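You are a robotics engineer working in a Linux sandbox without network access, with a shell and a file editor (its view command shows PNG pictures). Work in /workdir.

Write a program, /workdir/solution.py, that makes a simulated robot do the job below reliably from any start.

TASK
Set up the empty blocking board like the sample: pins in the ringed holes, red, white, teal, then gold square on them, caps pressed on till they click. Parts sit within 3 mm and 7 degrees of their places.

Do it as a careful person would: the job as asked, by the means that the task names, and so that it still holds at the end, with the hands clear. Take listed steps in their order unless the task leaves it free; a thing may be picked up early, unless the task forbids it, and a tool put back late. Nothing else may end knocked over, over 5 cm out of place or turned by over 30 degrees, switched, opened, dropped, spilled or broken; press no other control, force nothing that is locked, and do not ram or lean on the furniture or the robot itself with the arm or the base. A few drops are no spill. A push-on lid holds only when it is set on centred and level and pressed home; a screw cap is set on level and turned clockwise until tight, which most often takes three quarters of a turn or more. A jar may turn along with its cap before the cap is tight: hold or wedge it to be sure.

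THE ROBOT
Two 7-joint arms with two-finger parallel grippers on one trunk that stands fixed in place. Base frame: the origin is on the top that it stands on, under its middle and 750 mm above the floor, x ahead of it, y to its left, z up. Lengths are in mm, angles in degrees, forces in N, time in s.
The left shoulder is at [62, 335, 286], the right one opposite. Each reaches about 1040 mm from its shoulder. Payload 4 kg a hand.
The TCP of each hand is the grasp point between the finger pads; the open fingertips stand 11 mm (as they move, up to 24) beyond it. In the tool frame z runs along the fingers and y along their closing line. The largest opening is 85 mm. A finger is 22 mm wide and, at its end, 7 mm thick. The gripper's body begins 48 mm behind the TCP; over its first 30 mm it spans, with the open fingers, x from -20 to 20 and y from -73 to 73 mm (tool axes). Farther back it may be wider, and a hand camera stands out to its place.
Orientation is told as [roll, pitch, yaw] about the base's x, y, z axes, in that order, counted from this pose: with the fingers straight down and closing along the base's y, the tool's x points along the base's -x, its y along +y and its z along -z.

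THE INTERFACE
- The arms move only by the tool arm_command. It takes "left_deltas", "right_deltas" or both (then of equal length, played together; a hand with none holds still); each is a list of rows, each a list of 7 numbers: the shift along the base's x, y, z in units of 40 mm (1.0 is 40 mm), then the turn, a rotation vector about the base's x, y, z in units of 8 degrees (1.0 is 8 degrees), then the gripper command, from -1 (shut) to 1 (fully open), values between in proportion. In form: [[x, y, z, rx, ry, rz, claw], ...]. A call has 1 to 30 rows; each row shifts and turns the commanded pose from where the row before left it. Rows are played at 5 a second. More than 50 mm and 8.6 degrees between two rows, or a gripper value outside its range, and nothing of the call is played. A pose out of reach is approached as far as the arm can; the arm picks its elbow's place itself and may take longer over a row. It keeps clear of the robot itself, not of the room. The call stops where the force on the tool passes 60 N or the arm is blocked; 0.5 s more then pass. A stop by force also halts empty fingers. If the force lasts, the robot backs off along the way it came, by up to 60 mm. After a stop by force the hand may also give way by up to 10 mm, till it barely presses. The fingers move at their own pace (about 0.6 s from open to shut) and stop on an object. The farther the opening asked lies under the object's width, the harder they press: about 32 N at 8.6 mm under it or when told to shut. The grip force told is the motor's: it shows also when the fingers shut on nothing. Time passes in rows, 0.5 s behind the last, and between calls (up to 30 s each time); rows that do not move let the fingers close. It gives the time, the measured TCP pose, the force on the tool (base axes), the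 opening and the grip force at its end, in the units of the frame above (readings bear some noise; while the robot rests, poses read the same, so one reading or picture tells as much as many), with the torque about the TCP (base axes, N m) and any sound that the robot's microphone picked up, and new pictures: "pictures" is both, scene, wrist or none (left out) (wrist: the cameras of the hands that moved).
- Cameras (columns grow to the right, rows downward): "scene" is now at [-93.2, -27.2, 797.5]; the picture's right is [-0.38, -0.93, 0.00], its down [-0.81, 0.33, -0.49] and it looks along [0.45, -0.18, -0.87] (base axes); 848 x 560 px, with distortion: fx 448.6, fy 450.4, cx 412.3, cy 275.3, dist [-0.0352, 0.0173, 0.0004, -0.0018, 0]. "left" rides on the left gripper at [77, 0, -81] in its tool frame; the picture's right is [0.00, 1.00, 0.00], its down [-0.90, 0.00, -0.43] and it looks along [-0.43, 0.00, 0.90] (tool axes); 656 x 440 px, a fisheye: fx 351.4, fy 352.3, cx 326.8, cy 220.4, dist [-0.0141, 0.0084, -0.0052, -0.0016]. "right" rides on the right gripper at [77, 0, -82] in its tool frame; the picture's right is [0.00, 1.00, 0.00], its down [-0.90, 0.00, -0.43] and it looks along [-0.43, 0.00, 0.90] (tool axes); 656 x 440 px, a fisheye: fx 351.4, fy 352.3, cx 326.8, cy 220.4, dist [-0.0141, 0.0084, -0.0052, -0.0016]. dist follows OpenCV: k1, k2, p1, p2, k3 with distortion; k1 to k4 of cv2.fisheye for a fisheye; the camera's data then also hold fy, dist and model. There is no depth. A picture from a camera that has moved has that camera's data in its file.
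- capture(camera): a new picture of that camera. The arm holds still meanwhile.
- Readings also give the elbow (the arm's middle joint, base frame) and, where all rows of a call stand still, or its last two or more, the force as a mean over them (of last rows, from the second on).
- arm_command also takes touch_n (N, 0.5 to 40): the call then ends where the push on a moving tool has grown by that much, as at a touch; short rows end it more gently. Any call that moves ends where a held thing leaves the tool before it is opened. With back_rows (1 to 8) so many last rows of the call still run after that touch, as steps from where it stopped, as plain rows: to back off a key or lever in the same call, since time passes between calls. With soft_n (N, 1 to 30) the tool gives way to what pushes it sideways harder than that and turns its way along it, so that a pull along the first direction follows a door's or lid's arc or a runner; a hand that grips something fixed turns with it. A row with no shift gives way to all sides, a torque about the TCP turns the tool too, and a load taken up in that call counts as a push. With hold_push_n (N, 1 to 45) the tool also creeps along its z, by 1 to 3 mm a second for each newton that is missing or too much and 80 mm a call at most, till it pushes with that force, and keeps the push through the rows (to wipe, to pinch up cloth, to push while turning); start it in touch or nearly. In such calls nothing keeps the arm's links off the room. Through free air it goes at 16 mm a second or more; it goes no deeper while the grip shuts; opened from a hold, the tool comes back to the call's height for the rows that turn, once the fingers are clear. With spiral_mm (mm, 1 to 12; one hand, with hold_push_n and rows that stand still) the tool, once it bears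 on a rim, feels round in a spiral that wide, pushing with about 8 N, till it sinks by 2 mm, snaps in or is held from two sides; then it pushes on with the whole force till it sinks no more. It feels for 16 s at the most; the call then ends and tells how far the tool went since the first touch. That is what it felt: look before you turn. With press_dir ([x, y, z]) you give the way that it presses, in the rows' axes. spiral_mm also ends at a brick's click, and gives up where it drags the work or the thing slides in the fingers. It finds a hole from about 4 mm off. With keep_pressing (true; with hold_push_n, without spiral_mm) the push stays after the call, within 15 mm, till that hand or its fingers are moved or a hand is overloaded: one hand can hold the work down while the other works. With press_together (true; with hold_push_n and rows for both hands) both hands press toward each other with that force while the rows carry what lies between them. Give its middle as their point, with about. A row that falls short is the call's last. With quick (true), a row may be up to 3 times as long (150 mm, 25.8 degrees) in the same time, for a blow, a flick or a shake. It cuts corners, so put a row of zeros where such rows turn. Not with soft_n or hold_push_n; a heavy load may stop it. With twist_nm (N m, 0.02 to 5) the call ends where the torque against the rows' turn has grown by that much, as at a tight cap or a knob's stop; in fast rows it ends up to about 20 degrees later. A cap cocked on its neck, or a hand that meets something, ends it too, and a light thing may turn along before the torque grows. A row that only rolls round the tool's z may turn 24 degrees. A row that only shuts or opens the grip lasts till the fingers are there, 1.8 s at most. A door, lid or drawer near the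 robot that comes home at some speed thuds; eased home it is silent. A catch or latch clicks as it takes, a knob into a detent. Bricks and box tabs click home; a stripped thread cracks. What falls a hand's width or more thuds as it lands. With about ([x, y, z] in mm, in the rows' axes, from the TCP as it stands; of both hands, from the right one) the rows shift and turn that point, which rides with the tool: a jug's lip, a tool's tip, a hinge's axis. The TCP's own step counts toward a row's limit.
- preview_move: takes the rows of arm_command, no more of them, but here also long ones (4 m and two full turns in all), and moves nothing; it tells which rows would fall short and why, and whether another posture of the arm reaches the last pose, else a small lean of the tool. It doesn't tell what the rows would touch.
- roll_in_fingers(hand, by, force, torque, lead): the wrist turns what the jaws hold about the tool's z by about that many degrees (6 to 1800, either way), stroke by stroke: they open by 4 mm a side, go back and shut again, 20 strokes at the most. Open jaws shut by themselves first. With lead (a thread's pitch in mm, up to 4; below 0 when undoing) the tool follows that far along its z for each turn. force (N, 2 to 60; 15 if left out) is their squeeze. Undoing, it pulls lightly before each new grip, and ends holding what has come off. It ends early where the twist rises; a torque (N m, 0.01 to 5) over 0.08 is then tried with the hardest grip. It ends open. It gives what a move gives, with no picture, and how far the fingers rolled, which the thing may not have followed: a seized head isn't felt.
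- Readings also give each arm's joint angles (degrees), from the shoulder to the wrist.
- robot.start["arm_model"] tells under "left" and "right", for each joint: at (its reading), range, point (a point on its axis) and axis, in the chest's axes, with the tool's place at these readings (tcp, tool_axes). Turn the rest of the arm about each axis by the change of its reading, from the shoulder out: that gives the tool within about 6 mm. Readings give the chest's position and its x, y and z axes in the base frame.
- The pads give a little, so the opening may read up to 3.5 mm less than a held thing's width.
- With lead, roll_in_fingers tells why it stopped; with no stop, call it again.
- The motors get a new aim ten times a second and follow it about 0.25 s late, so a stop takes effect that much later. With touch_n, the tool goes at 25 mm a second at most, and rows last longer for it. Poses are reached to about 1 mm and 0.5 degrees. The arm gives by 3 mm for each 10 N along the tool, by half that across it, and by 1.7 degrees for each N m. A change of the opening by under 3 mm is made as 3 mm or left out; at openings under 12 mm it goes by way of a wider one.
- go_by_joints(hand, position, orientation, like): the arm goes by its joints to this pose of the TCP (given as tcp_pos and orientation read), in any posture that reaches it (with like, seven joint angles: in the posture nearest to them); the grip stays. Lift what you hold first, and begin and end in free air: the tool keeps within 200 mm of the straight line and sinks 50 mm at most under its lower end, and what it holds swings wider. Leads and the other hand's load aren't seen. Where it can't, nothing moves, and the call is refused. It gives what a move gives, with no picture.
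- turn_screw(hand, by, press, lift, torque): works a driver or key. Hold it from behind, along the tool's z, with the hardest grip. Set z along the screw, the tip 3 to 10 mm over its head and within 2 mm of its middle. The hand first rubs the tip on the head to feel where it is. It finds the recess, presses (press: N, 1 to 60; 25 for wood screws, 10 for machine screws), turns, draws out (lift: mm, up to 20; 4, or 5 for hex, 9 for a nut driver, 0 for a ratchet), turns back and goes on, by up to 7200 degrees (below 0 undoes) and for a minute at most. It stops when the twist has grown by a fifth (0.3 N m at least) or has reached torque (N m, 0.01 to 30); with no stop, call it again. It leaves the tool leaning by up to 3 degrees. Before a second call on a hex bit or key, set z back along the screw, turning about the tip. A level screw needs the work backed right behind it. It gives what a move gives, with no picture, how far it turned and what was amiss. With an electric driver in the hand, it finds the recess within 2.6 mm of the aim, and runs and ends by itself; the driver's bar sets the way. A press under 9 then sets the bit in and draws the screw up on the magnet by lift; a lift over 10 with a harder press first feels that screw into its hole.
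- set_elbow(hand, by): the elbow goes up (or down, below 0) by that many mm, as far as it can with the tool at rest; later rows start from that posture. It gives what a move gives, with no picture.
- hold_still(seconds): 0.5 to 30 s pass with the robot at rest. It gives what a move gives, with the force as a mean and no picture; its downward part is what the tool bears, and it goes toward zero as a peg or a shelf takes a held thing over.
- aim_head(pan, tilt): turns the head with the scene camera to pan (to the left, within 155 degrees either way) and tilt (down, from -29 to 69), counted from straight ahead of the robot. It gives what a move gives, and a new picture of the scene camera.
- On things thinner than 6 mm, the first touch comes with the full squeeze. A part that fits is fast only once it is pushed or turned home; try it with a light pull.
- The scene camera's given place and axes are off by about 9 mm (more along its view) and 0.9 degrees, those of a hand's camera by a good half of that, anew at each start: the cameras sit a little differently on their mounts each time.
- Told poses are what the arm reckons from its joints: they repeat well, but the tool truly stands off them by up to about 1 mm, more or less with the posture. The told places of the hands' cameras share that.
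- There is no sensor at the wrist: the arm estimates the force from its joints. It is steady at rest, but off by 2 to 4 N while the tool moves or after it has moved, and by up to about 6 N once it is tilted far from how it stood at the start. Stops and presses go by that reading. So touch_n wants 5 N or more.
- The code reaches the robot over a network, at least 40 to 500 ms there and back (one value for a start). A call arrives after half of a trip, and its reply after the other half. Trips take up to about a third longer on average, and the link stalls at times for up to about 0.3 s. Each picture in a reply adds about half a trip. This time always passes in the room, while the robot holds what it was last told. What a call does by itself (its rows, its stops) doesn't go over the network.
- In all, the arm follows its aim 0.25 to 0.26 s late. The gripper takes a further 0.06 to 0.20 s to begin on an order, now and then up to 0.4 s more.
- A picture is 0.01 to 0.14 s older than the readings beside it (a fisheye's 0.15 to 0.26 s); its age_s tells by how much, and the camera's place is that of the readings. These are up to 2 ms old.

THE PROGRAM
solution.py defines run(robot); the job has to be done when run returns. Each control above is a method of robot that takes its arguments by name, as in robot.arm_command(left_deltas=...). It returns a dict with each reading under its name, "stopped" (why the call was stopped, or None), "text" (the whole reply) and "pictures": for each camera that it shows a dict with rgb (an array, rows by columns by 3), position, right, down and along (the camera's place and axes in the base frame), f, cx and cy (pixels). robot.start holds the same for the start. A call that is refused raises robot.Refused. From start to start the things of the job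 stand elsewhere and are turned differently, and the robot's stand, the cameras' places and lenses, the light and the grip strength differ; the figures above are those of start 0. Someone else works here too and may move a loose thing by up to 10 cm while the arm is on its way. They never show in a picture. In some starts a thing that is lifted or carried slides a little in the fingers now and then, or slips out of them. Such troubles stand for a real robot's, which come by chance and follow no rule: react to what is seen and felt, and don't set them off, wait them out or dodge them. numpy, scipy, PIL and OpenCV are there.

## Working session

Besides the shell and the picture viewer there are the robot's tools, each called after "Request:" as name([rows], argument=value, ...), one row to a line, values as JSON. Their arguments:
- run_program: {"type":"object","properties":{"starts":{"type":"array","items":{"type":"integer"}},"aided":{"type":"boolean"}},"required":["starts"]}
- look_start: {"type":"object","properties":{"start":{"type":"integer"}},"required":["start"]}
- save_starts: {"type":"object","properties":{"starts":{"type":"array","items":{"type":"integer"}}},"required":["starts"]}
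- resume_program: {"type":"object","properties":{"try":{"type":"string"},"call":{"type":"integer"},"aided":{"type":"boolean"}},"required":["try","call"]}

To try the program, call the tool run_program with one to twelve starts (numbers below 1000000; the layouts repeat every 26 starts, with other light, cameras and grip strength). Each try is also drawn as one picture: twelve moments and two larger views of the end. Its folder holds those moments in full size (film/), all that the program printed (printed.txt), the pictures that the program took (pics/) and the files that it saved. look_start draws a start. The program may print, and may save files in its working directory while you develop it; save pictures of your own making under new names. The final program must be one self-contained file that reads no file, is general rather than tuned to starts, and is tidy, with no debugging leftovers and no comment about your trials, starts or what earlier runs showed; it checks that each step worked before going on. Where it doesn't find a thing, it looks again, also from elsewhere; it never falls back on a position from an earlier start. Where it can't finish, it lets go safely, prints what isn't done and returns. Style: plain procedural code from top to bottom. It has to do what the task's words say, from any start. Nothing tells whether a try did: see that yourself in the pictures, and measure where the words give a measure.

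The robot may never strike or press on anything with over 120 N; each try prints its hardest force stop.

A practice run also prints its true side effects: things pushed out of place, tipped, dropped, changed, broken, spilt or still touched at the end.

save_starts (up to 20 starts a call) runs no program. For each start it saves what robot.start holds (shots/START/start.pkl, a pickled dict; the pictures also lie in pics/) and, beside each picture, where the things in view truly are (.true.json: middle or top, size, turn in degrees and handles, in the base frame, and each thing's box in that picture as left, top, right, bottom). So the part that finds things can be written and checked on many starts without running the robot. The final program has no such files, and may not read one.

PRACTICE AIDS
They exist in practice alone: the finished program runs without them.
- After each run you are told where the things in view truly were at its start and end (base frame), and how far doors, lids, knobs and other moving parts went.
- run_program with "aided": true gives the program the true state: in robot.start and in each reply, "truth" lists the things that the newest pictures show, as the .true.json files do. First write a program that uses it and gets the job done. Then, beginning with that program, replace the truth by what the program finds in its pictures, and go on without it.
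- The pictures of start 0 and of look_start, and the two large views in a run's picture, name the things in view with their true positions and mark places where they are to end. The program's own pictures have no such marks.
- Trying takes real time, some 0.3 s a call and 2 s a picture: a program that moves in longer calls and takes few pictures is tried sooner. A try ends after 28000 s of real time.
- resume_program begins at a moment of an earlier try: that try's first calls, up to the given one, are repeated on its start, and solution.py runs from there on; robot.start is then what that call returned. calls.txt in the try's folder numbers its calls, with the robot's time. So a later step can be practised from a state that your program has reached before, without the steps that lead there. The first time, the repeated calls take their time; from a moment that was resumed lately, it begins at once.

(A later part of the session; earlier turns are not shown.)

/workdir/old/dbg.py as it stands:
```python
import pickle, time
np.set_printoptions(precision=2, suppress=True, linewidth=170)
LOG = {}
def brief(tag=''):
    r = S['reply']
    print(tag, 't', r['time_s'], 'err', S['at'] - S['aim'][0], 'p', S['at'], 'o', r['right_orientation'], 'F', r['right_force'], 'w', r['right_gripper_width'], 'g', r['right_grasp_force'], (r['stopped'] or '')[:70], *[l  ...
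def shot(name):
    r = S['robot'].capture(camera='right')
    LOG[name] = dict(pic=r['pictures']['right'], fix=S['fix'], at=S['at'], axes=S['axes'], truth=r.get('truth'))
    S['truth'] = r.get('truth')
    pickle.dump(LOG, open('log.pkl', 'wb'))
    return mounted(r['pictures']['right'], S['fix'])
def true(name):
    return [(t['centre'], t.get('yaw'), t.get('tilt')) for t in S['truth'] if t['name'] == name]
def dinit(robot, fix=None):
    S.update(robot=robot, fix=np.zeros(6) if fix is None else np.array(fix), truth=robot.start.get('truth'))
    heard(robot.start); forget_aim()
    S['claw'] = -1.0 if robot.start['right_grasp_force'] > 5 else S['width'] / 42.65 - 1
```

```bash
cd /workdir && ls && ls src && wc -l src/* && cat mk.sh && cat dbg.py && cat full.py
```

```text
cam0.py
capd.py
cape.py
caps.pkl
capv.py
crop.py
dbg.py
dev.py
e1.py
e2.py
e3.py
e4.py
e5.py
e6.py
e7.py
ed.py
ends.pkl
ev.sh
evv.py
full.py
inhand.py
lg.py
lib0.py
mk.sh
mkcaps.py
mont.py
moved.py
newcap.py
old
p1.py
pics
pinh.py
pr.sh
runs
shots
show.py
solution.py
src
start0
stats.py
summ.py
t1.py
t10.py
t11.py
t12.py
t13.py
t2.py
t3.py
t4.py
t5.py
t6.py
t7.py
t8.py
t9.py
tcap.py
tcap2.py
texp.py
tflip.py
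tflip2.py
theld.py
tik.py
trod.py
tsq.py
a_geom.py
b_board.py
c_rack.py
d_square.py
e_cap.py
f_rod.py
m_motion.py
n_look.py
o_room.py
p_pins.py
q_squares.py
r_caps.py
s_run.py
  175 src/a_geom.py
  101 src/b_board.py
   82 src/c_rack.py
  100 src/d_square.py
   83 src/e_cap.py
   98 src/f_rod.py
  325 src/m_motion.py
  164 src/n_look.py
   56 src/o_room.py
  202 src/p_pins.py
  103 src/q_squares.py
  217 src/r_caps.py
   95 src/s_run.py
 1801 total
#!/bin/bash
# mk.sh exp.py : library + debug helpers + experiment
cat /workdir/src/[a-y]_*.py /workdir/dbg.py "$1" > /workdir/solution.py


import pickle, time, sys, traceback
np.set_printoptions(precision=2, suppress=True, linewidth=170)
LOG = []; DROPS = {}
TRACE = open('trace.txt', 'w')
import builtins
def print(*a, **k):
    builtins.print(*a, file=TRACE, flush=True)
    if str(a[0]).startswith(('Trying', 'Done', 'Not done', 'real', 'Traceback')): builtins.print(*a)
class Logged:
    def __init__(self, robot):
        self.r = robot; self.start = robot.start; self.Refused = robot.Refused; self.n = 0
        self.last = None; self.count = {}; self.wait = None
    def inject(self, name, kw):
        held = S.get('held')
        if held != self.last or held and S['origin'] is not self.origin:
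            self.last, self.origin, self.wait = held, S.get('origin'), None
            if held:
                self.count[held] = self.count.get(held, 0) + 1
                self.wait = DROPS.get((held, self.count[held]))
        if self.wait is None or name not in ('arm_command', 'go_by_joints'): return
        if name == 'go_by_joints':
            if self.wait > 20: self.wait -= 20; return
            rows = [[*((np.array(kw['position']) - S['at']) / 40 / 20).tolist(), 0, 0, 0, S['claw']]] * 20
        else:
            rows = kw['right_deltas']
            if self.wait >= len(rows) or 'touch_n' in kw: self.wait = max(self.wait - len(rows), 0); return
        k, self.wait = self.wait, None
        wide = min(1.0, (S['width'] + 9) / 42.5 - 1)
        more = [r[:6] + [wide] for r in (rows[k:] + [[0] * 7] * 3)[:3]]
        self.r.arm_command(right_deltas=rows[:k] + more + [[0] * 6 + [wide]] * 2)
        r = self.r.arm_command(right_deltas=[[0] * 6 + [S['claw']]] * 3)
        builtins.print('injected', held, self.count[held], r['right_tcp_pos'])
        return dict(r, stopped='the held thing left the tool')
    def __getattr__(self, name):
        def call(**kw):
            who = [f.name for f in traceback.extract_stack()[:-1] if f.name not in ('call', 'play', 'path', 'move', 'run', '<module>', 'persist', 'inner', '_run_code', '_run_module_as_main', 'run_path', '_run_module_code')][-3:]
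            r = self.inject(name, kw) or getattr(self.r, name)(**kw); self.n += 1
            e = dict(n=self.n, name=name, who=who, reply={k: v for k, v in r.items() if k not in ('pictures',)}, fix=S.get('fix'), at=S.get('at'), axes=S.get('axes'),
                     state={k: (np.array(v) if isinstance(v, np.ndarray) else v) for k, v in S.items() if k in ('board', 'rack', 'held', 'point', 'sample', 'aim')})
            if r.get('pictures'):
                e['pics'] = {c: dict(p, rgb=cv2.imencode('.png', p['rgb'])[1]) for c, p in r['pictures'].items()}
            LOG.append(e)
            if name == 'preview_move':
                if 'would fall short' in r['text']: print('  #%d preview' % self.n, '/'.join(who), r['text'][:260].replace('\n', ' '))
            elif name == 'capture':
                print('  #%d capture' % self.n, '/'.join(who))
            elif 'right_tcp_pos' in r:
                print('  #%d' % self.n, '/'.join(who), 't', r['time_s'], r['right_tcp_pos'], r['right_orientation'], 'F', r['right_force'], 'w', r['right_gripper_width'], r['right_grasp_force'],
                      'J', [round(j) for j in r['right_joint angles']], (r['stopped'] or '')[:90], r.get('heard') or '', r['text'][-300:] if 'spiral_mm' in kw else '')
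            return r
        return call
def dump():
    pickle.dump(LOG, open('log.pkl', 'wb'))
def logged(job):
    def inner(robot):
        t = time.time()
        try:
            job(Logged(robot))
        except Exception:
            print(traceback.format_exc()[-700:].join(['Traceback ', '']))
        finally:
            dump(); print('real', round(time.time() - t))
    return inner
run = logged(run)
```

```bash
cd /workdir && cat src/a_geom.py src/b_board.py src/c_rack.py
```

```text
"""Set up the blocking board: four pins, four granny squares, four caps."""
import cv2
import numpy as np
from scipy import ndimage
from scipy.optimize import least_squares
from scipy.spatial.transform import Rotation

# Sizes of the parts, in mm.
BOARD_TOP, BOARD_HALF, PITCH, HOLE_R = 22.0, 55.0, 19.0, 3.2
GRID = np.array([(i, j) for i in range(-2, 3) for j in range(-2, 3)]) * PITCH
CORNERS = np.array([(1, 1), (-1, 1), (-1, -1), (1, -1)]) * PITCH

DOWN = np.diag([-1.0, 1.0, -1.0])
UP = np.array([0.0, 0.0, 1.0])
TABLE_GREY = np.array([55.0, 51.0, 49.0])
S = {}


# ---------------------------------------------------------------- geometry

def turn(vector):
    """Rotation matrix of a rotation vector in degrees."""
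    return Rotation.from_rotvec(np.radians(vector)).as_matrix()


def turn_between(start, end):
    return np.degrees(Rotation.from_matrix(end @ start.T).as_rotvec())


def tool_axes(attitude):
    """Tool axes of (roll, pitch, yaw); a positive pitch raises the camera, a negative one lowers it."""
    return Rotation.from_euler('xyz', attitude, degrees=True).as_matrix() @ DOWN


def heading(yaw):
    return np.array([np.cos(np.radians(yaw)), np.sin(np.radians(yaw)), 0.0])


def bearing(vector):
    return np.degrees(np.arctan2(vector[1], vector[0]))


def wrap(angle, period=360.0):
    return (angle + period / 2) % period - period / 2


def apart(a, b):
    return np.linalg.norm(np.asarray(a)[..., :2] - np.asarray(b)[..., :2], axis=-1)


def unit(vector):
    return vector / np.linalg.norm(vector, axis=-1, keepdims=True)


def placed(frame, local, up=0.0):
    """Base points of plane points in a level frame (x, y, z, yaw)."""
    local = np.asarray(local, float)
    return (np.asarray(frame[:3]) + local[..., :1] * heading(frame[3])
            + local[..., 1:2] * heading(frame[3] + 90) + up * UP)


def mesh(half_u, half_v, step):
    u, v = np.meshgrid(np.arange(-half_u, half_u + 1e-6, step), np.arange(-half_v, half_v + 1e-6, step))
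    return np.stack([u, v], -1)


def circle(count):
    a = np.arange(count) * 2 * np.pi / count
    return np.stack([np.cos(a), np.sin(a)], -1)


# ----------------------------------------------------------------- cameras

def mounted(picture, fix):
    """The picture's camera, with the error of its mount (shift, turn) taken out."""
    axes = np.array([picture['right'], picture['down'], picture['along']], float)
    u, _, vt = np.linalg.svd(axes)
    axes = u @ vt
    return dict(picture, eye=picture['position'] + fix[:3] @ axes, axes=turn(fix[3:]) @ axes, told=picture)


def project(cam, points):
    q = (points - cam['eye']) @ cam['axes'].T
    k = cam['dist']
    if cam['model'] == 'fisheye':
        r = np.hypot(q[..., 0], q[..., 1]) + 1e-9
        t = np.minimum(np.arctan2(r, q[..., 2]), 1.45)
        t2 = t * t
        s = t * (1 + t2 * (k[0] + t2 * (k[1] + t2 * (k[2] + t2 * k[3])))) / r
        x, y = q[..., 0] * s, q[..., 1] * s
    else:
        depth = np.maximum(q[..., 2], 1.0)
        a, b = q[..., 0] / depth, q[..., 1] / depth
        r2 = np.minimum(a * a + b * b, 2.0)
        s = 1 + r2 * (k[0] + r2 * (k[1] + r2 * k[4]))
        x = a * s + 2 * k[2] * a * b + k[3] * (r2 + 2 * a * a)
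        y = b * s + k[2] * (r2 + 2 * b * b) + 2 * k[3] * a * b
    return np.stack([cam['f'] * x + cam['cx'], cam['fy'] * y + cam['cy']], -1)


def rays(cam, pixels):
    """Unit directions, in the base frame, of pixels."""
    pixels = np.asarray(pixels, float)
    matrix = np.array([[cam['f'], 0, cam['cx']], [0, cam['fy'], cam['cy']], [0, 0, 1.0]])
    undo = cv2.fisheye.undistortPoints if cam['model'] == 'fisheye' else cv2.undistortPoints
    flat = undo(pixels.reshape(-1, 1, 2), matrix, np.asarray(cam['dist'], float)).reshape(-1, 2)
    return unit(np.c_[flat, np.ones(len(flat))] @ cam['axes']).reshape(pixels.shape[:-1] + (3,))


def on_level(cam, pixels, z):
    d = rays(cam, pixels)
    return cam['eye'] + d * ((z - cam['eye'][2]) / np.minimum(d[..., 2:], -1e-3))


def sample(image, pixels):
    """Image values at pixel positions; NaN outside the picture."""
    flat = pixels.reshape(-1, 2).astype(np.float32)
    count = len(flat)
    flat = np.vstack([flat, np.zeros((-count % 512, 2), np.float32)]).reshape(-1, 512, 2)
    values = cv2.remap(np.asarray(image, np.float32), flat, None, cv2.INTER_LINEAR,
                       borderMode=cv2.BORDER_CONSTANT, borderValue=(np.nan,) * 4)
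    return values.reshape((-1,) + image.shape[2:])[:count].reshape(pixels.shape[:-1] + image.shape[2:])


def colours_at(cam, points):
    return sample(cam['rgb'], project(cam, points))


def hidden_by_hand(cam, pixels):
    """Whether the fingers may cover these pixels of the hand camera."""
    spread = 1.2 * pixels[..., 1] + 2 * cam['opening'] - 260
    return (pixels[..., 1] > 235) & (np.abs(pixels[..., 0] - cam['cx']) < spread + 25)


def tone_curves(cam):
    """Curves for the three colours that give the table, as this picture shows it, one fixed grey."""
    pixels = project(cam, placed([430, -150, 0, 0], mesh(180, 250, 6)))
    rgb = sample(cam['rgb'], pixels)
    rgb = rgb[np.isfinite(rgb[..., 0]) & ((cam['model'] != 'fisheye') | (pixels[..., 1] < 235))]
    low, high = np.percentile(rgb.sum(1), [10, 40])
    table = rgb[(rgb.sum(1) >= low) & (rgb.sum(1) <= high)].mean(0)
    gains = TABLE_GREY / table * table[1] / TABLE_GREY[1]
    gamma = np.log(TABLE_GREY[1] / 255) / np.log(table[1] / 255)
    levels = np.stack([np.interp(np.arange(256), [0, 170, 255], [0, min(170 * gain, 240), 255]) for gain in gains], -1)
    return np.round(255 * (levels / 255) ** gamma).astype(np.uint8)[None]


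def toned(picture, curves):
    return dict(picture, rgb=cv2.LUT(np.ascontiguousarray(picture['rgb'], np.uint8), curves))


def disc_mean(image, outer, inner=-1.0):
    n = int(np.ceil(outer))
    r = np.linalg.norm(mesh(n, n, 1), axis=-1)
    kernel = ((r <= outer) & (r > inner)).astype(np.float32)
    return cv2.filter2D(image, -1, kernel / kernel.sum())


def peaks(score, least, apart):
    """Rows and columns of the local maxima above a level, the highest first."""
    top = (score >= ndimage.maximum_filter(score, apart)) & (score > least)
    rows, cols = np.nonzero(top)
    order = np.argsort(-score[rows, cols])
    return rows[order], cols[order]


def steepest(profiles, offsets):
    """Where along each profile (last axis) the value rises fastest, and how fast per mm."""
    slope = np.nan_to_num(np.gradient(profiles, offsets, axis=-1))
    slope = np.maximum(ndimage.gaussian_filter1d(slope, 1.0, axis=-1), 0)
    best = slope.max(-1)
    near = np.abs(np.arange(len(offsets)) - slope.argmax(-1)[..., None]) <= 5
    weight = np.maximum(slope - 0.5 * best[..., None], 0) * near + 1e-9
    whole = np.isfinite(profiles).all(-1)
    return (weight * offsets).sum(-1) / weight.sum(-1), best * whole


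# --------------------------------------------------------------- the board

def is_wood(rgb):
    r, g, b = np.moveaxis(np.nan_to_num(rgb), -1, 0)
    return (r > 100) & (g > 0.55 * r) & (g < 1.03 * r) & ((b < 0.92 * g) | (g > 225)) & (b > 0.2 * r)


def grid_guesses(cam, near, reach):
    """Frames of the hole grids seen within reach of a place, with their counts of holes."""
    step = 0.8
    spots = placed([near[0], near[1], BOARD_TOP, 0], mesh(reach + 50, reach + 50, step))
    red = np.nan_to_num(colours_at(cam, spots)[..., 0])
    around = cv2.GaussianBlur(red, (0, 0), 1.0)
    ring = np.full_like(red, 255)
    for du, dv in circle(8) * 7.6 / step:
        ring = np.minimum(ring, ndimage.shift(around, (round(dv), round(du)), order=0))
    score = (ring - disc_mean(red, 2.4 / step)) / (ring + 25)
    rows, cols = peaks(score, 0.14, 11)
    holes = spots[rows, cols, :2][:120] @ [1, 1j]
    lattice = GRID @ [1, 1j] / PITCH
    found = []
    gaps = holes[None] - holes[:, None]
    for i, j in zip(*np.nonzero((np.abs(np.abs(gaps) - PITCH) < 2.6) & (gaps.real > 0))):
        origin, pace = holes[i], gaps[i, j]
        for span in (2.6, 6.0):
            index = (holes - origin) / pace
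            cell = np.round(index)
            good = (np.abs(index - cell) < 0.16) & (np.abs(cell) < span)
            origin, pace = np.linalg.lstsq(np.c_[np.ones(good.sum()), cell[good]], holes[good], rcond=None)[0]
            if abs(abs(pace) - PITCH) > 2.6:
                break
        else:
            offset = cell[good][None] - lattice[:, None]
            counts = (np.maximum(abs(offset.real), abs(offset.imag)) < 2.5).sum(1)
            for k in np.nonzero(counts >= max(counts.max(), 5))[0]:
                centre = origin + pace * lattice[k]
                frame = np.array([centre.real, centre.imag, BOARD_TOP, np.degrees(np.angle(pace))])
                frame[:3] = cam['eye'] + (frame[:3] - cam['eye']) * PITCH / abs(pace)
                wood = is_wood(colours_at(cam, placed(frame, mesh(48, 48, 12)))).mean()
                found.append((counts[k] + 4 * wood, frame))
    found.sort(key=lambda item: -item[0])
    kept = []
    for count, frame in found:
        if all(np.linalg.norm(frame[:2] - other[:2]) > 90 for _, other in kept):
            kept.append((count, frame))
    return kept


def hole_centres(cam, frame, which):
    """Pixels of those holes of the grid whose round edge shows, and their indices."""
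    spokes, radii = circle(24), np.arange(1.4, 5.2, 0.15)
    local = GRID[which, None, None] + spokes[:, None] * radii[:, None]
    profiles = sample(cam['rgb'][..., 0], project(cam, placed(frame, local)))
    radius, strength = steepest(profiles, radii)
    kept, centres = [], []
    for k, r, s, profile in zip(which, radius, strength, np.nan_to_num(profiles)):
        use = (s > 0.12 * profile[:, -1].max() + 3) & (profile[:, -1] > 0.55 * profile[:, -1].max())
        design = np.c_[spokes, np.ones(len(spokes))]
        for slack in (0.8, 0.45, 0.3):
            if use.sum() < 18:
                break
            fit = np.linalg.lstsq(design[use], r[use], rcond=None)[0]
            use &= np.abs(design @ fit - r) < slack
        else:
            if use.sum() >= 18 and -1.1 < fit[2] - HOLE_R < 0.7:
                kept.append(k)
                centres.append(GRID[k] + fit[:2])
    return np.array(kept, int), project(cam, placed(frame, np.reshape(centres, (-1, 2))))


def fit_board(cam, frame, which=np.arange(25)):
    """The board's frame refined on its holes, with the holes used; None if too few agree."""
    for _ in range(3):
        kept, pixels = hole_centres(cam, frame, which)
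        if len(kept) < 4:
            return None
        level = frame[2]
        fit = least_squares(lambda f: np.r_[(project(cam, placed(f, GRID[kept])) - pixels).ravel(),
                                            0.03 * (f[2] - level)], frame, loss='soft_l1', f_scale=0.5)
        frame = fit.x
    good = np.linalg.norm(fit.fun[:-1].reshape(-1, 2), axis=1) < 1.8
    if good.sum() < 4 or np.ptp(GRID[kept[good]], axis=0).min() == 0:
        return None
    return frame, kept[good], pixels[good]


def solve_mount(views):
    """The error of the hand camera's mount, from views (picture, frame, holes, pixels) of the board.

    Each view may be off a little by itself, as the arm is. Also gives the board's frame and the worst view's offset."""
    def misfit(x):
        own = x[10:].reshape(-1, 6)
        out = [x[:3] / 8, x[3:6] / 0.6, [(x[8] - BOARD_TOP) / 0.5], (own / np.repeat([0.5, 0.1], 3)).ravel()]
        for (picture, frame, kept, pixels), extra in zip(views, own):
            board = np.r_[x[6:9], frame[3] + wrap(x[9] - frame[3], 90)]
            out.append((project(mounted(picture, x[:6] + extra), placed(board, GRID[kept])) - pixels).ravel() / 0.25)
        return np.concatenate(out)
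    x = least_squares(misfit, np.r_[np.zeros(6), views[0][1], np.zeros(6 * len(views))]).x
    return x[:6], x[6:10], np.linalg.norm(x[10:].reshape(-1, 6)[:, :3], axis=1).max()


# ---------------------------------------------------------------- the rack

RACK_TOP, RACK_HALF = 20.0, np.array([90.0, 25.0])
SLOTS = np.array([(-67.5, 0), (-22.5, 0), (22.5, 0), (67.5, 0)])


def best_rectangle(mask, spots, half, yaws, band=8.0):
    """The frame whose rectangle the mask fills best and least spills out of, with that score."""
    step = np.linalg.norm(spots[0, 1] - spots[0, 0])
    size = np.ceil((np.linalg.norm(half) + 1.5 * band) / step) * step
    plane = mesh(size, size, step)
    best = (-1.0, None)
    for yaw in yaws:
        beyond = (np.abs(plane @ np.array([heading(yaw)[:2], heading(yaw + 90)[:2]]).T) - half).max(-1)
        inside, outside = beyond < 0, (beyond > 0.25 * band) & (beyond < 1.25 * band)
        kernel = inside / inside.sum() - outside / outside.sum()
        score = cv2.filter2D(mask.astype(np.float32), -1, kernel.astype(np.float32), borderType=cv2.BORDER_CONSTANT)
        at = np.unravel_index(score.argmax(), score.shape)
        if score[at] > best[0]:
            best = (float(score[at]), np.r_[spots[at], yaw])
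    return best


def fit_block(cam, frame, half):
    """The frame of a light block on the dark table, seen from above and refined on its outline; the share of that seen."""
    frame = np.array(frame, float)
    for reach, loss in ((12.0, 'soft_l1'), (6.0, 'soft_l1'), (2.5, 'cauchy')):
        offsets = np.linspace(-reach, reach, 41)
        edges = []
        for k in range(4):
            normal = np.round(circle(4)[k])
            depth, length = half[k % 2], half[1 - k % 2]
            along = np.arange(-length + 4, length - 3, 3.0)[:, None] * [-normal[1], normal[0]]
            red = colours_at(cam, placed(frame, along[:, None] + normal * (depth - offsets)[:, None]))[..., 0]
            shift, strength = steepest(np.minimum(red, 200), offsets)
            points = placed(frame, along + normal * (depth - shift)[:, None])
            edges += [(point[0], point[1], k, depth) for point in points[strength > 10]]
        if len(edges) < 20:
            return frame, 0.0
        edges = np.array(edges)

        def misfit(x):
            a = np.radians(x[2] + 90 * edges[:, 2])
            out = (edges[:, 0] - x[0]) * np.cos(a) + (edges[:, 1] - x[1]) * np.sin(a) - edges[:, 3]
            return np.r_[out - x[3] - x[4] * edges[:, 3] / half[0], 2 * x[3:], 0.02 * (x[:2] - frame[:2])]
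        fit = least_squares(misfit, [frame[0], frame[1], frame[3], 0.0, 0.0], loss=loss, f_scale=0.25 * reach)
        frame[[0, 1, 3]] = fit.x[:3]
    good = np.abs(fit.fun[:-4]) < 0.7
    return frame, min(good[edges[:, 2] == k].sum() * 3.0 / (2 * half[1 - k % 2] - 7) for k in range(4))


def rack_guess(cam, near, reach):
    spots = placed([near[0], near[1], RACK_TOP, 0], mesh(reach + 100, reach + 100, 2.5))
    return best_rectangle(is_wood(colours_at(cam, spots)), spots, RACK_HALF, np.arange(0, 180, 4), 12.0)


# ---------------------------------------------------------------- the pins

PIN_R, PIN_LENGTH, PIN_IN_RACK, PIN_FOOT = 3.0, 64.0, 4.0, 6.0
PIN_TOP = PIN_FOOT + PIN_LENGTH


def edge_strength(cam, points, normals):
    """How much the colour changes across an outline at these points, up to 1."""
    change = colours_at(cam, points + 0.5 * normals) - colours_at(cam, points - 0.5 * normals)
    return np.tanh(np.nan_to_num(np.linalg.norm(change, axis=-1)) / 80)


def pin_foot(cam, foot, forward):
    """Where the foot of a hanging pin shows, at the height at which it is expected; None if it doesn't."""
    side = np.cross(UP, forward)
    shifts = placed(np.r_[0, 0, 0, bearing(forward)], mesh(2.5, 2.5, 0.125))[..., None, :]
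    arc = np.array([heading(bearing(forward) + a) for a in np.linspace(-60, 60, 9)])
    flanks = np.repeat([side, -side], 6, axis=0)
    heights = np.tile(np.arange(1.0, 13.0, 2.0), 2)[:, None] * UP
    end = edge_strength(cam, foot + shifts + PIN_R * arc, arc).mean(-1)
    sides = edge_strength(cam, foot + shifts + PIN_R * flanks + heights, flanks).mean(-1)
    score = cv2.GaussianBlur(np.sqrt(end * sides), (0, 0), 1.5) - 0.04 * np.linalg.norm(shifts[..., 0, :], axis=-1)
    at = np.unravel_index(score.argmax(), score.shape)
    return foot + shifts[at][0] if score[at] > 0.25 else None
```

```bash
cd /workdir && cat src/d_square.py src/e_cap.py src/f_rod.py
```

```text
# ------------------------------------------------------------- the squares

COLOURS = ('red', 'white', 'teal', 'gold')
SQUARE_HALF, SQUARE_THICK, STAND_TOP = 28.0, 6.0, 16.0
STITCH = 5.3    # height of the stitches' pattern over a square's underside


def square_pattern(local):
    """How much of the second yarn (ring and flower) lies at these points, and where the pattern counts."""
    a = np.abs(local)
    ring = np.linalg.norm(np.maximum(a - 10.5, 0), axis=-1) + np.minimum(a.max(-1) - 10.5, 0) - 3.3
    inside = np.minimum(np.abs(ring) - 2.4, np.linalg.norm(local, axis=-1) - 5.6)
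    counts = (a.max(-1) < 25.5) & (np.linalg.norm(a - PITCH, axis=-1) > 5.5)
    return np.clip(0.5 - inside / 2.4, 0, 1), counts


def yarn_name(rgb):
    r, g, b = rgb + 1
    if r > 1.55 * g:
        return 'red'
    if min(g, b) > 1.2 * r:
        return 'teal'
    return 'gold' if b < 0.66 * g else 'white'


def square_guesses(cam, near, reach, z):
    """Frames of the squares' patterns at height z within reach of a place."""
    step = 1.4
    spots = placed([near[0], near[1], z, 0], mesh(reach + 30, reach + 30, step))
    rgb = cv2.GaussianBlur(np.nan_to_num(colours_at(cam, spots)), (0, 0), 0.8)
    power = (rgb ** 2).sum(-1)
    plane = mesh(25 * step, 25 * step, step)
    yaws, scores = np.arange(0, 90, 6.0), []
    for yaw in yaws:
        pattern, counts = square_pattern(plane @ np.array([heading(yaw)[:2], heading(yaw + 90)[:2]]).T)
        mean = (counts / counts.sum()).astype(np.float32)
        wave = (pattern - pattern[counts].mean()) / pattern[counts].std() * mean
        spread = cv2.filter2D(power, -1, mean) - (cv2.filter2D(rgb, -1, mean) ** 2).sum(-1)
        scores.append((cv2.filter2D(rgb, -1, wave.astype(np.float32)) ** 2).sum(-1) / (spread + 300))
    scores = np.array(scores)
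    rows, cols = peaks(scores.max(0), 0.25, 35)
    return [np.r_[spots[r, c], yaws[scores[:, r, c].argmax()]] for r, c in zip(rows[:8], cols[:8])]


def pattern_misfit(image, cam, points, cells, pattern):
    """What is left of the picture's colours at the points once yarns and shade are fitted, and the main yarn."""
    seen = sample(image, project(cam, points))
    known = np.isfinite(seen).all(-1)
    if known.mean() < 0.6:
        return np.full(seen.size, seen.size ** -0.5), np.zeros(3)
    yarns = np.c_[np.ones(len(pattern)), pattern]
    tones = np.linalg.lstsq(yarns[known], seen[known], rcond=None)[0]
    model = yarns @ tones
    near = np.exp(-0.5 * (np.arange(-25, 26)[:, None] - np.arange(-25, 26)) ** 2 / 6.0 ** 2)
    sums = np.zeros((2, 51, 51))
    sums[:, cells[:, 0], cells[:, 1]] = np.nan_to_num([(seen * model).sum(-1), (model * model).sum(-1) * known])
    lit, plain = (near @ sums @ near)[:, cells[:, 0], cells[:, 1]]
    evened = seen * (plain / (lit + 1e-6))[:, None]
    tones = np.linalg.lstsq(yarns[known], evened[known], rcond=None)[0]
    rest = np.nan_to_num(evened - yarns @ tones)
    return rest.ravel() / np.sqrt((evened[known].var(0).sum() + 30) * known.sum()), tones[0]


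def fit_pattern(cam, points_of, start, steps):
    """Fit a square's pose; points_of(x, local) places its pattern. Gives x, the fit's quality and the colour."""
    local = mesh(25, 25, 1.0).reshape(-1, 2)
    pattern, counts = square_pattern(local)
    local, pattern = local[counts], pattern[counts]
    cells = np.round(local + 25).astype(int)
    x = np.array(start, float)
    scale = cam['f'] / np.linalg.norm(points_of(x, local).mean(0) - cam['eye'])
    for blur in (1.8, 0.9):
        image = cv2.GaussianBlur(cam['rgb'].astype(np.float32), (0, 0), blur * scale)
        for _ in range(12):
            def misfit(y):
                return pattern_misfit(image, cam, points_of(y, local), cells, pattern)[0]
            slopes = np.array([misfit(x + d) - misfit(x - d) for d in np.diag(steps)]).T / 2
            change = np.clip(np.linalg.lstsq(slopes, -misfit(x), rcond=1e-4)[0], -5, 5)
            x += change * steps
            if np.abs(change).max() < 0.05:
                break
    rest, yarn = pattern_misfit(image, cam, points_of(x, local), cells, pattern)
    return x, 1 - rest @ rest, yarn_name(yarn)


def fit_square(cam, frame, free_height=False):
    """A level square's frame (z at its pattern), the fit's quality and its colour."""
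    if free_height:
        return fit_pattern(cam, placed, frame, np.array([0.3, 0.3, 0.6, 0.8]))
    x, quality, name = fit_pattern(cam, lambda y, local: placed(np.insert(y, 2, frame[2]), local),
                                   np.delete(frame, 2), np.array([0.3, 0.3, 0.8]))
    return np.insert(x, 2, frame[2]), quality, name


def tilted(x, local):
    """Base points of plane points in a frame (x, y, z, yaw) that is tipped forward by x[4]."""
    axes = Rotation.from_euler('yz', [x[4], x[3]], degrees=True).as_matrix()
    return x[:3] + local @ axes[:, :2].T


# ---------------------------------------------------------------- the caps

CAP_R, CAP_HALF, CAP_SEATED = 7.0, 8.5, 69.5
CAP_RIMS = ((-8.5, 7.0), (5.0, 7.0), (8.5, 4.5))    # (place along the axis, radius), open end first
CAP_STEP, CAP_PATCH = 0.25, 60    # mm a point, and points from the middle to the edge, of a patch round a cap


def pinkness(rgb):
    """Above zero where the colour is that of a cap."""
    r, g, b = np.moveaxis(np.asarray(rgb, np.float32), -1, 0)
    return np.minimum.reduce([(r - g) - 0.12 * r - 10, 1.5 * (b - g) - 0.06 * r - 6, 2 * (b - 0.47 * r)])


def cap_blobs(cam):
    """Middle pixel and area of each pink patch."""
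    mask = (pinkness(cv2.GaussianBlur(cam['rgb'], (0, 0), 0.7)) > 0).astype(np.uint8)
    mask = cv2.morphologyEx(mask, cv2.MORPH_CLOSE, np.ones((3, 3), np.uint8))
    blobs = []
    for contour in cv2.findContours(mask, cv2.RETR_EXTERNAL, cv2.CHAIN_APPROX_NONE)[0]:
        m = cv2.moments(cv2.convexHull(contour))
        if m['m00'] >= 6:
            blobs.append((np.array([m['m10'], m['m01']]) / m['m00'], m['m00']))
    return blobs


def cap_evidence(rgb):
    """From 1 where a patch shows a cap's pink, over about 0 where it is burnt out, to -1 where it shows anything else."""
    r, g, b = np.moveaxis(cv2.GaussianBlur(np.nan_to_num(rgb), (0, 0), 0.8), -1, 0) + 1
    no_glow = np.maximum(r + 38 - 0.75 * ndimage.maximum_filter(r * (b > 0.96 * g), 13), r - 1.9 * g - 10)
    pink = np.minimum.reduce([(r - 1.12 * g - 14) / 8, (b - 0.96 * g) / 4, (b - 0.3 * r) / 4, no_glow / 10])
    gloss = np.minimum((g - 150) / 20, (b / g - 0.96) / 0.1)
    return np.clip(np.maximum(pink, gloss), -1, 1).astype(np.float32)


def cap_silhouette(cam, middle, axis):
    """What a cap hides of a patch of the level plane through its middle."""
    side = unit(np.cross(axis, [0.6, 0.0, 0.8]))
    ring = circle(40) @ np.array([side, np.cross(axis, side)])
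    lines = np.vstack([middle + along * axis + radius * ring for along, radius in CAP_RIMS]) - cam['eye']
    flat = (cam['eye'] + lines * (middle[2] - cam['eye'][2]) / lines[:, 2:] - middle)[:, :2] / CAP_STEP + CAP_PATCH
    patch = np.zeros((2 * CAP_PATCH + 1,) * 2, np.uint8)
    hull = cv2.convexHull(np.round(16 * flat).astype(np.int32))
    return cv2.fillConvexPoly(patch, hull, 255, cv2.LINE_AA, 4).astype(np.float32) / 255


def match_cap(cams, near, axes, reach):
    """The middle, within reach on its level, and the axis with which a cap fits the pictures best; and how well, up to 1."""
    half = reach + CAP_PATCH * CAP_STEP
    spots = placed([*near, 0], mesh(half, half, CAP_STEP))
    evidence = [cap_evidence(colours_at(cam, spots)) for cam in cams]
    spots = spots[CAP_PATCH:-CAP_PATCH, CAP_PATCH:-CAP_PATCH]
    fits = []
    for axis in axes:
        shapes = [cap_silhouette(cam, near, axis) for cam in cams]
        area = CAP_STEP ** 2 * sum(cv2.matchTemplate(seen, shape, cv2.TM_CCORR) for seen, shape in zip(evidence, shapes))
        score = area - 0.03 * apart(spots, near) ** 2
        at = np.unravel_index(score.argmax(), score.shape)
        fits.append((score[at], spots[at], axis, area[at] / CAP_STEP ** 2 / np.sum(shapes)))
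    return max(fits, key=lambda fit: fit[0])[1:]


def measure_cap(cams, near, yaws, reach):
    """The middle of a cap that lies in one of some ways or stands, and the way to its closed end; None if none shows."""
    middle, axis, share = match_cap(cams, near, [heading(yaw) for yaw in yaws] + [UP], reach)
    if not axis[2]:
        middle, axis, share = match_cap(cams, middle, [heading(bearing(axis) + k) for k in range(-6, 7, 2)], 2)
    print('cap', near, middle, bearing(axis), axis[2], share)
    return (middle, axis) if share > 0.3 else None


def shows_hole(cam, middle):
    """Whether a picture shows a hole in the upper end of an upright cap."""
    face = np.r_[middle + CAP_HALF * UP, 0]
    inner, outer = [np.median(colours_at(cam, placed(face, radius * circle(16)))[:, 0]) for radius in (1.5, 5.0)]
    return inner < 0.7 * outer


def crossing(cams, pixels):
    """The point nearest to the lines of sight through these pixels."""
    across = [np.eye(3) - np.outer(*[rays(cam, pixel)] * 2) for cam, pixel in zip(cams, pixels)]
    return np.linalg.solve(sum(across), sum(a @ cam['eye'] for a, cam in zip(across, cams)))


# -------------------------------------------------------------- a loose pin

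FLOORS = (0.0, (RACK_TOP + BOARD_TOP) / 2)
ROD_ALONG = np.arange(-44.0, 45.0, 4.0)
ROD_ACROSS = np.array([-6, -5, -2, -1, 0, 1, 2, 5, 6])
ROD_WEIGHTS = np.select([np.abs(ROD_ALONG) < 30, np.abs(ROD_ALONG) > 34], [1 / 15, -0.4 / 6])


def rod_contrast(profiles):
    """For rows of colour profiles across a rod: how much their core stands out from both flanks without a break."""
    left, right = profiles[..., :2, :].mean(-2), profiles[..., -2:, :].mean(-2)
    off = [np.linalg.norm(profiles[..., 2:-2, :] - flank[..., None, :], axis=-1) for flank in (left, right)]
    stands_out = np.minimum(*off).mean(-1) - 0.25 * np.linalg.norm(left - right, axis=-1)
    return ndimage.grey_opening(np.tanh(np.maximum(np.nan_to_num(stands_out), 0) / 35), (1, 3))


def rod_score(cam, rods):
    """How well a picture shows each of these pins (middle, axis), up to 1."""
    sides = np.cross(rods[:, 3:], unit(rods[:, :3] - cam['eye']))
    points = (rods[:, None, None, :3] + ROD_ALONG[:, None, None] * rods[:, None, None, 3:]
              + ROD_ACROSS[:, None] * unit(sides)[:, None, None])
    pixels = project(cam, points)
    contrast = rod_contrast(sample(cam['rgb'], pixels)) * ~hidden_by_hand(cam, pixels[:, :, 4])
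    return contrast @ ROD_WEIGHTS * np.minimum(np.linalg.norm(sides, axis=1) / 0.5, 1)


def joint_score(cams, rods):
    return np.exp(np.mean([np.log(np.maximum(rod_score(cam, rods), 0.1)) for cam in cams], axis=0))


def rod_guesses(cam, near, reach):
    """Middles and axes of the pin-like streaks that a picture shows within reach of a place, taken to lie level."""
    found = []
    for yaw in range(0, 180, 5):
        spots = placed([near[0], near[1], 10.0, yaw], mesh(reach + 44, reach + 6, 1.0)[:, ::4])
        pixels = project(cam, spots)
        rgb = np.where(hidden_by_hand(cam, pixels)[..., None], np.nan, sample(cam['rgb'], pixels))
        contrast = rod_contrast(np.stack([np.roll(rgb, -k, axis=0) for k in ROD_ACROSS], -2))
        score = ndimage.correlate1d(contrast, ROD_WEIGHTS, axis=1) * (apart(spots, near) < reach)
        found += [(score[r, c], spots[r, c], heading(yaw)) for r, c in zip(*peaks(score, 0.45, 9))]
    kept = []
    for _, middle, axis in sorted(found, key=lambda guess: -guess[0]):
        if all(apart(middle, other) > 30 for other, _ in kept):
            kept.append((middle, axis))
    return kept


def best_rod(cams, rods, freedom):
    """The pin that fits the pictures best, found by jittering the best of some, and that fit."""
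    chance = np.random.default_rng(0)
    for spread in (2.0, 1.4, 1.0, 0.7, 0.5, 0.3, 0.2):
        scores = joint_score(cams, rods)
        best = rods[np.argsort(-scores)[:10]]
        rods = np.resize(best, (300, 6)) + spread * chance.normal(size=(300, 6)) * freedom
        rods[:, 3:] = unit(rods[:, 3:])
        rods[:, :3] += 2 * spread * chance.normal(size=(300, 1)) * rods[:, 3:] * freedom[:3]
    return best[0], scores.max()


def streak_rods(eye, middle, axis, heights, slopes):
    """Pins at some heights and slopes that would make a level streak as seen from an eye."""
    sight = unit(middle - eye)
    toward = unit(sight - axis * (sight @ axis))
    z, slope, shift = [a.reshape(-1, 1) for a in np.meshgrid(heights, np.radians(slopes), np.arange(-16, 17, 8))]
    return np.c_[eye + (middle + shift * axis - eye) * (z - eye[2]) / (middle[2] - eye[2]),
                 np.cos(slope) * axis + np.sin(slope) * toward]


def fit_rod(cams, *streak):
    """The lying or leaning pin that makes a streak, and how well it fits the pictures."""
    fits = [best_rod(cams, streak_rods(*streak, [floor + PIN_R], [0]), [1, 1, 0, 0.03, 0.03, 0]) for floor in FLOORS]
    rods = streak_rods(*streak, np.arange(5, 60, 2.5), np.arange(-78, 79, 6))
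    low = rods[:, 2] - 0.5 * PIN_LENGTH * np.abs(rods[:, 5])
    fits.append(best_rod(cams, rods[np.abs(low - PIN_R) < 6], [1, 1, 1, 0.03, 0.03, 0.03]))
    return max(fits, key=lambda fit: fit[1] - 0.07 * (fit[0][5] != 0))


def pin_end(cam, start, way, side):
    """How far from a start a held pin ends, and whether it tapers there; None if its outline doesn't show against wood."""
    along, across = np.meshgrid(np.arange(3, 46, 0.25), np.arange(-2.5, 2.6, 0.25))
    ends = start + along[..., None] * way + across[..., None] * side
    behind = colours_at(cam, np.array([ends[0] - 4 * side, ends[-1] + 4 * side]))
    if not is_wood(behind).any():
        return None
    wood = np.median(behind[is_wood(behind)], axis=0)

    def covered(backs, half_width):
        spots = np.array([(-back, sign * half_width) for back in backs for sign in (-1, 1)]) @ [way, side]
        change = np.linalg.norm(colours_at(cam, ends[:, :, None] + spots) - wood, axis=-1)
        return np.tanh(np.nan_to_num(change) / 80).mean(-1)
    flanks = covered((6, 7.5, 9), 2.4)
    score = np.maximum(covered([0.7], 0.4) - covered([-0.7], 0.4), 0) * (flanks - covered((6, 7.5, 9), 3.6))
    at = np.unravel_index(score.argmax(), score.shape)
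    shoulders = covered((1.5, 2.0, 2.5), 2.4)[at] / flanks[at]
    print('end', score[at], along[at], across[at], shoulders)
    return (along[at] - 0.7, shoulders < 0.6) if score[at] > 0.08 else None
```

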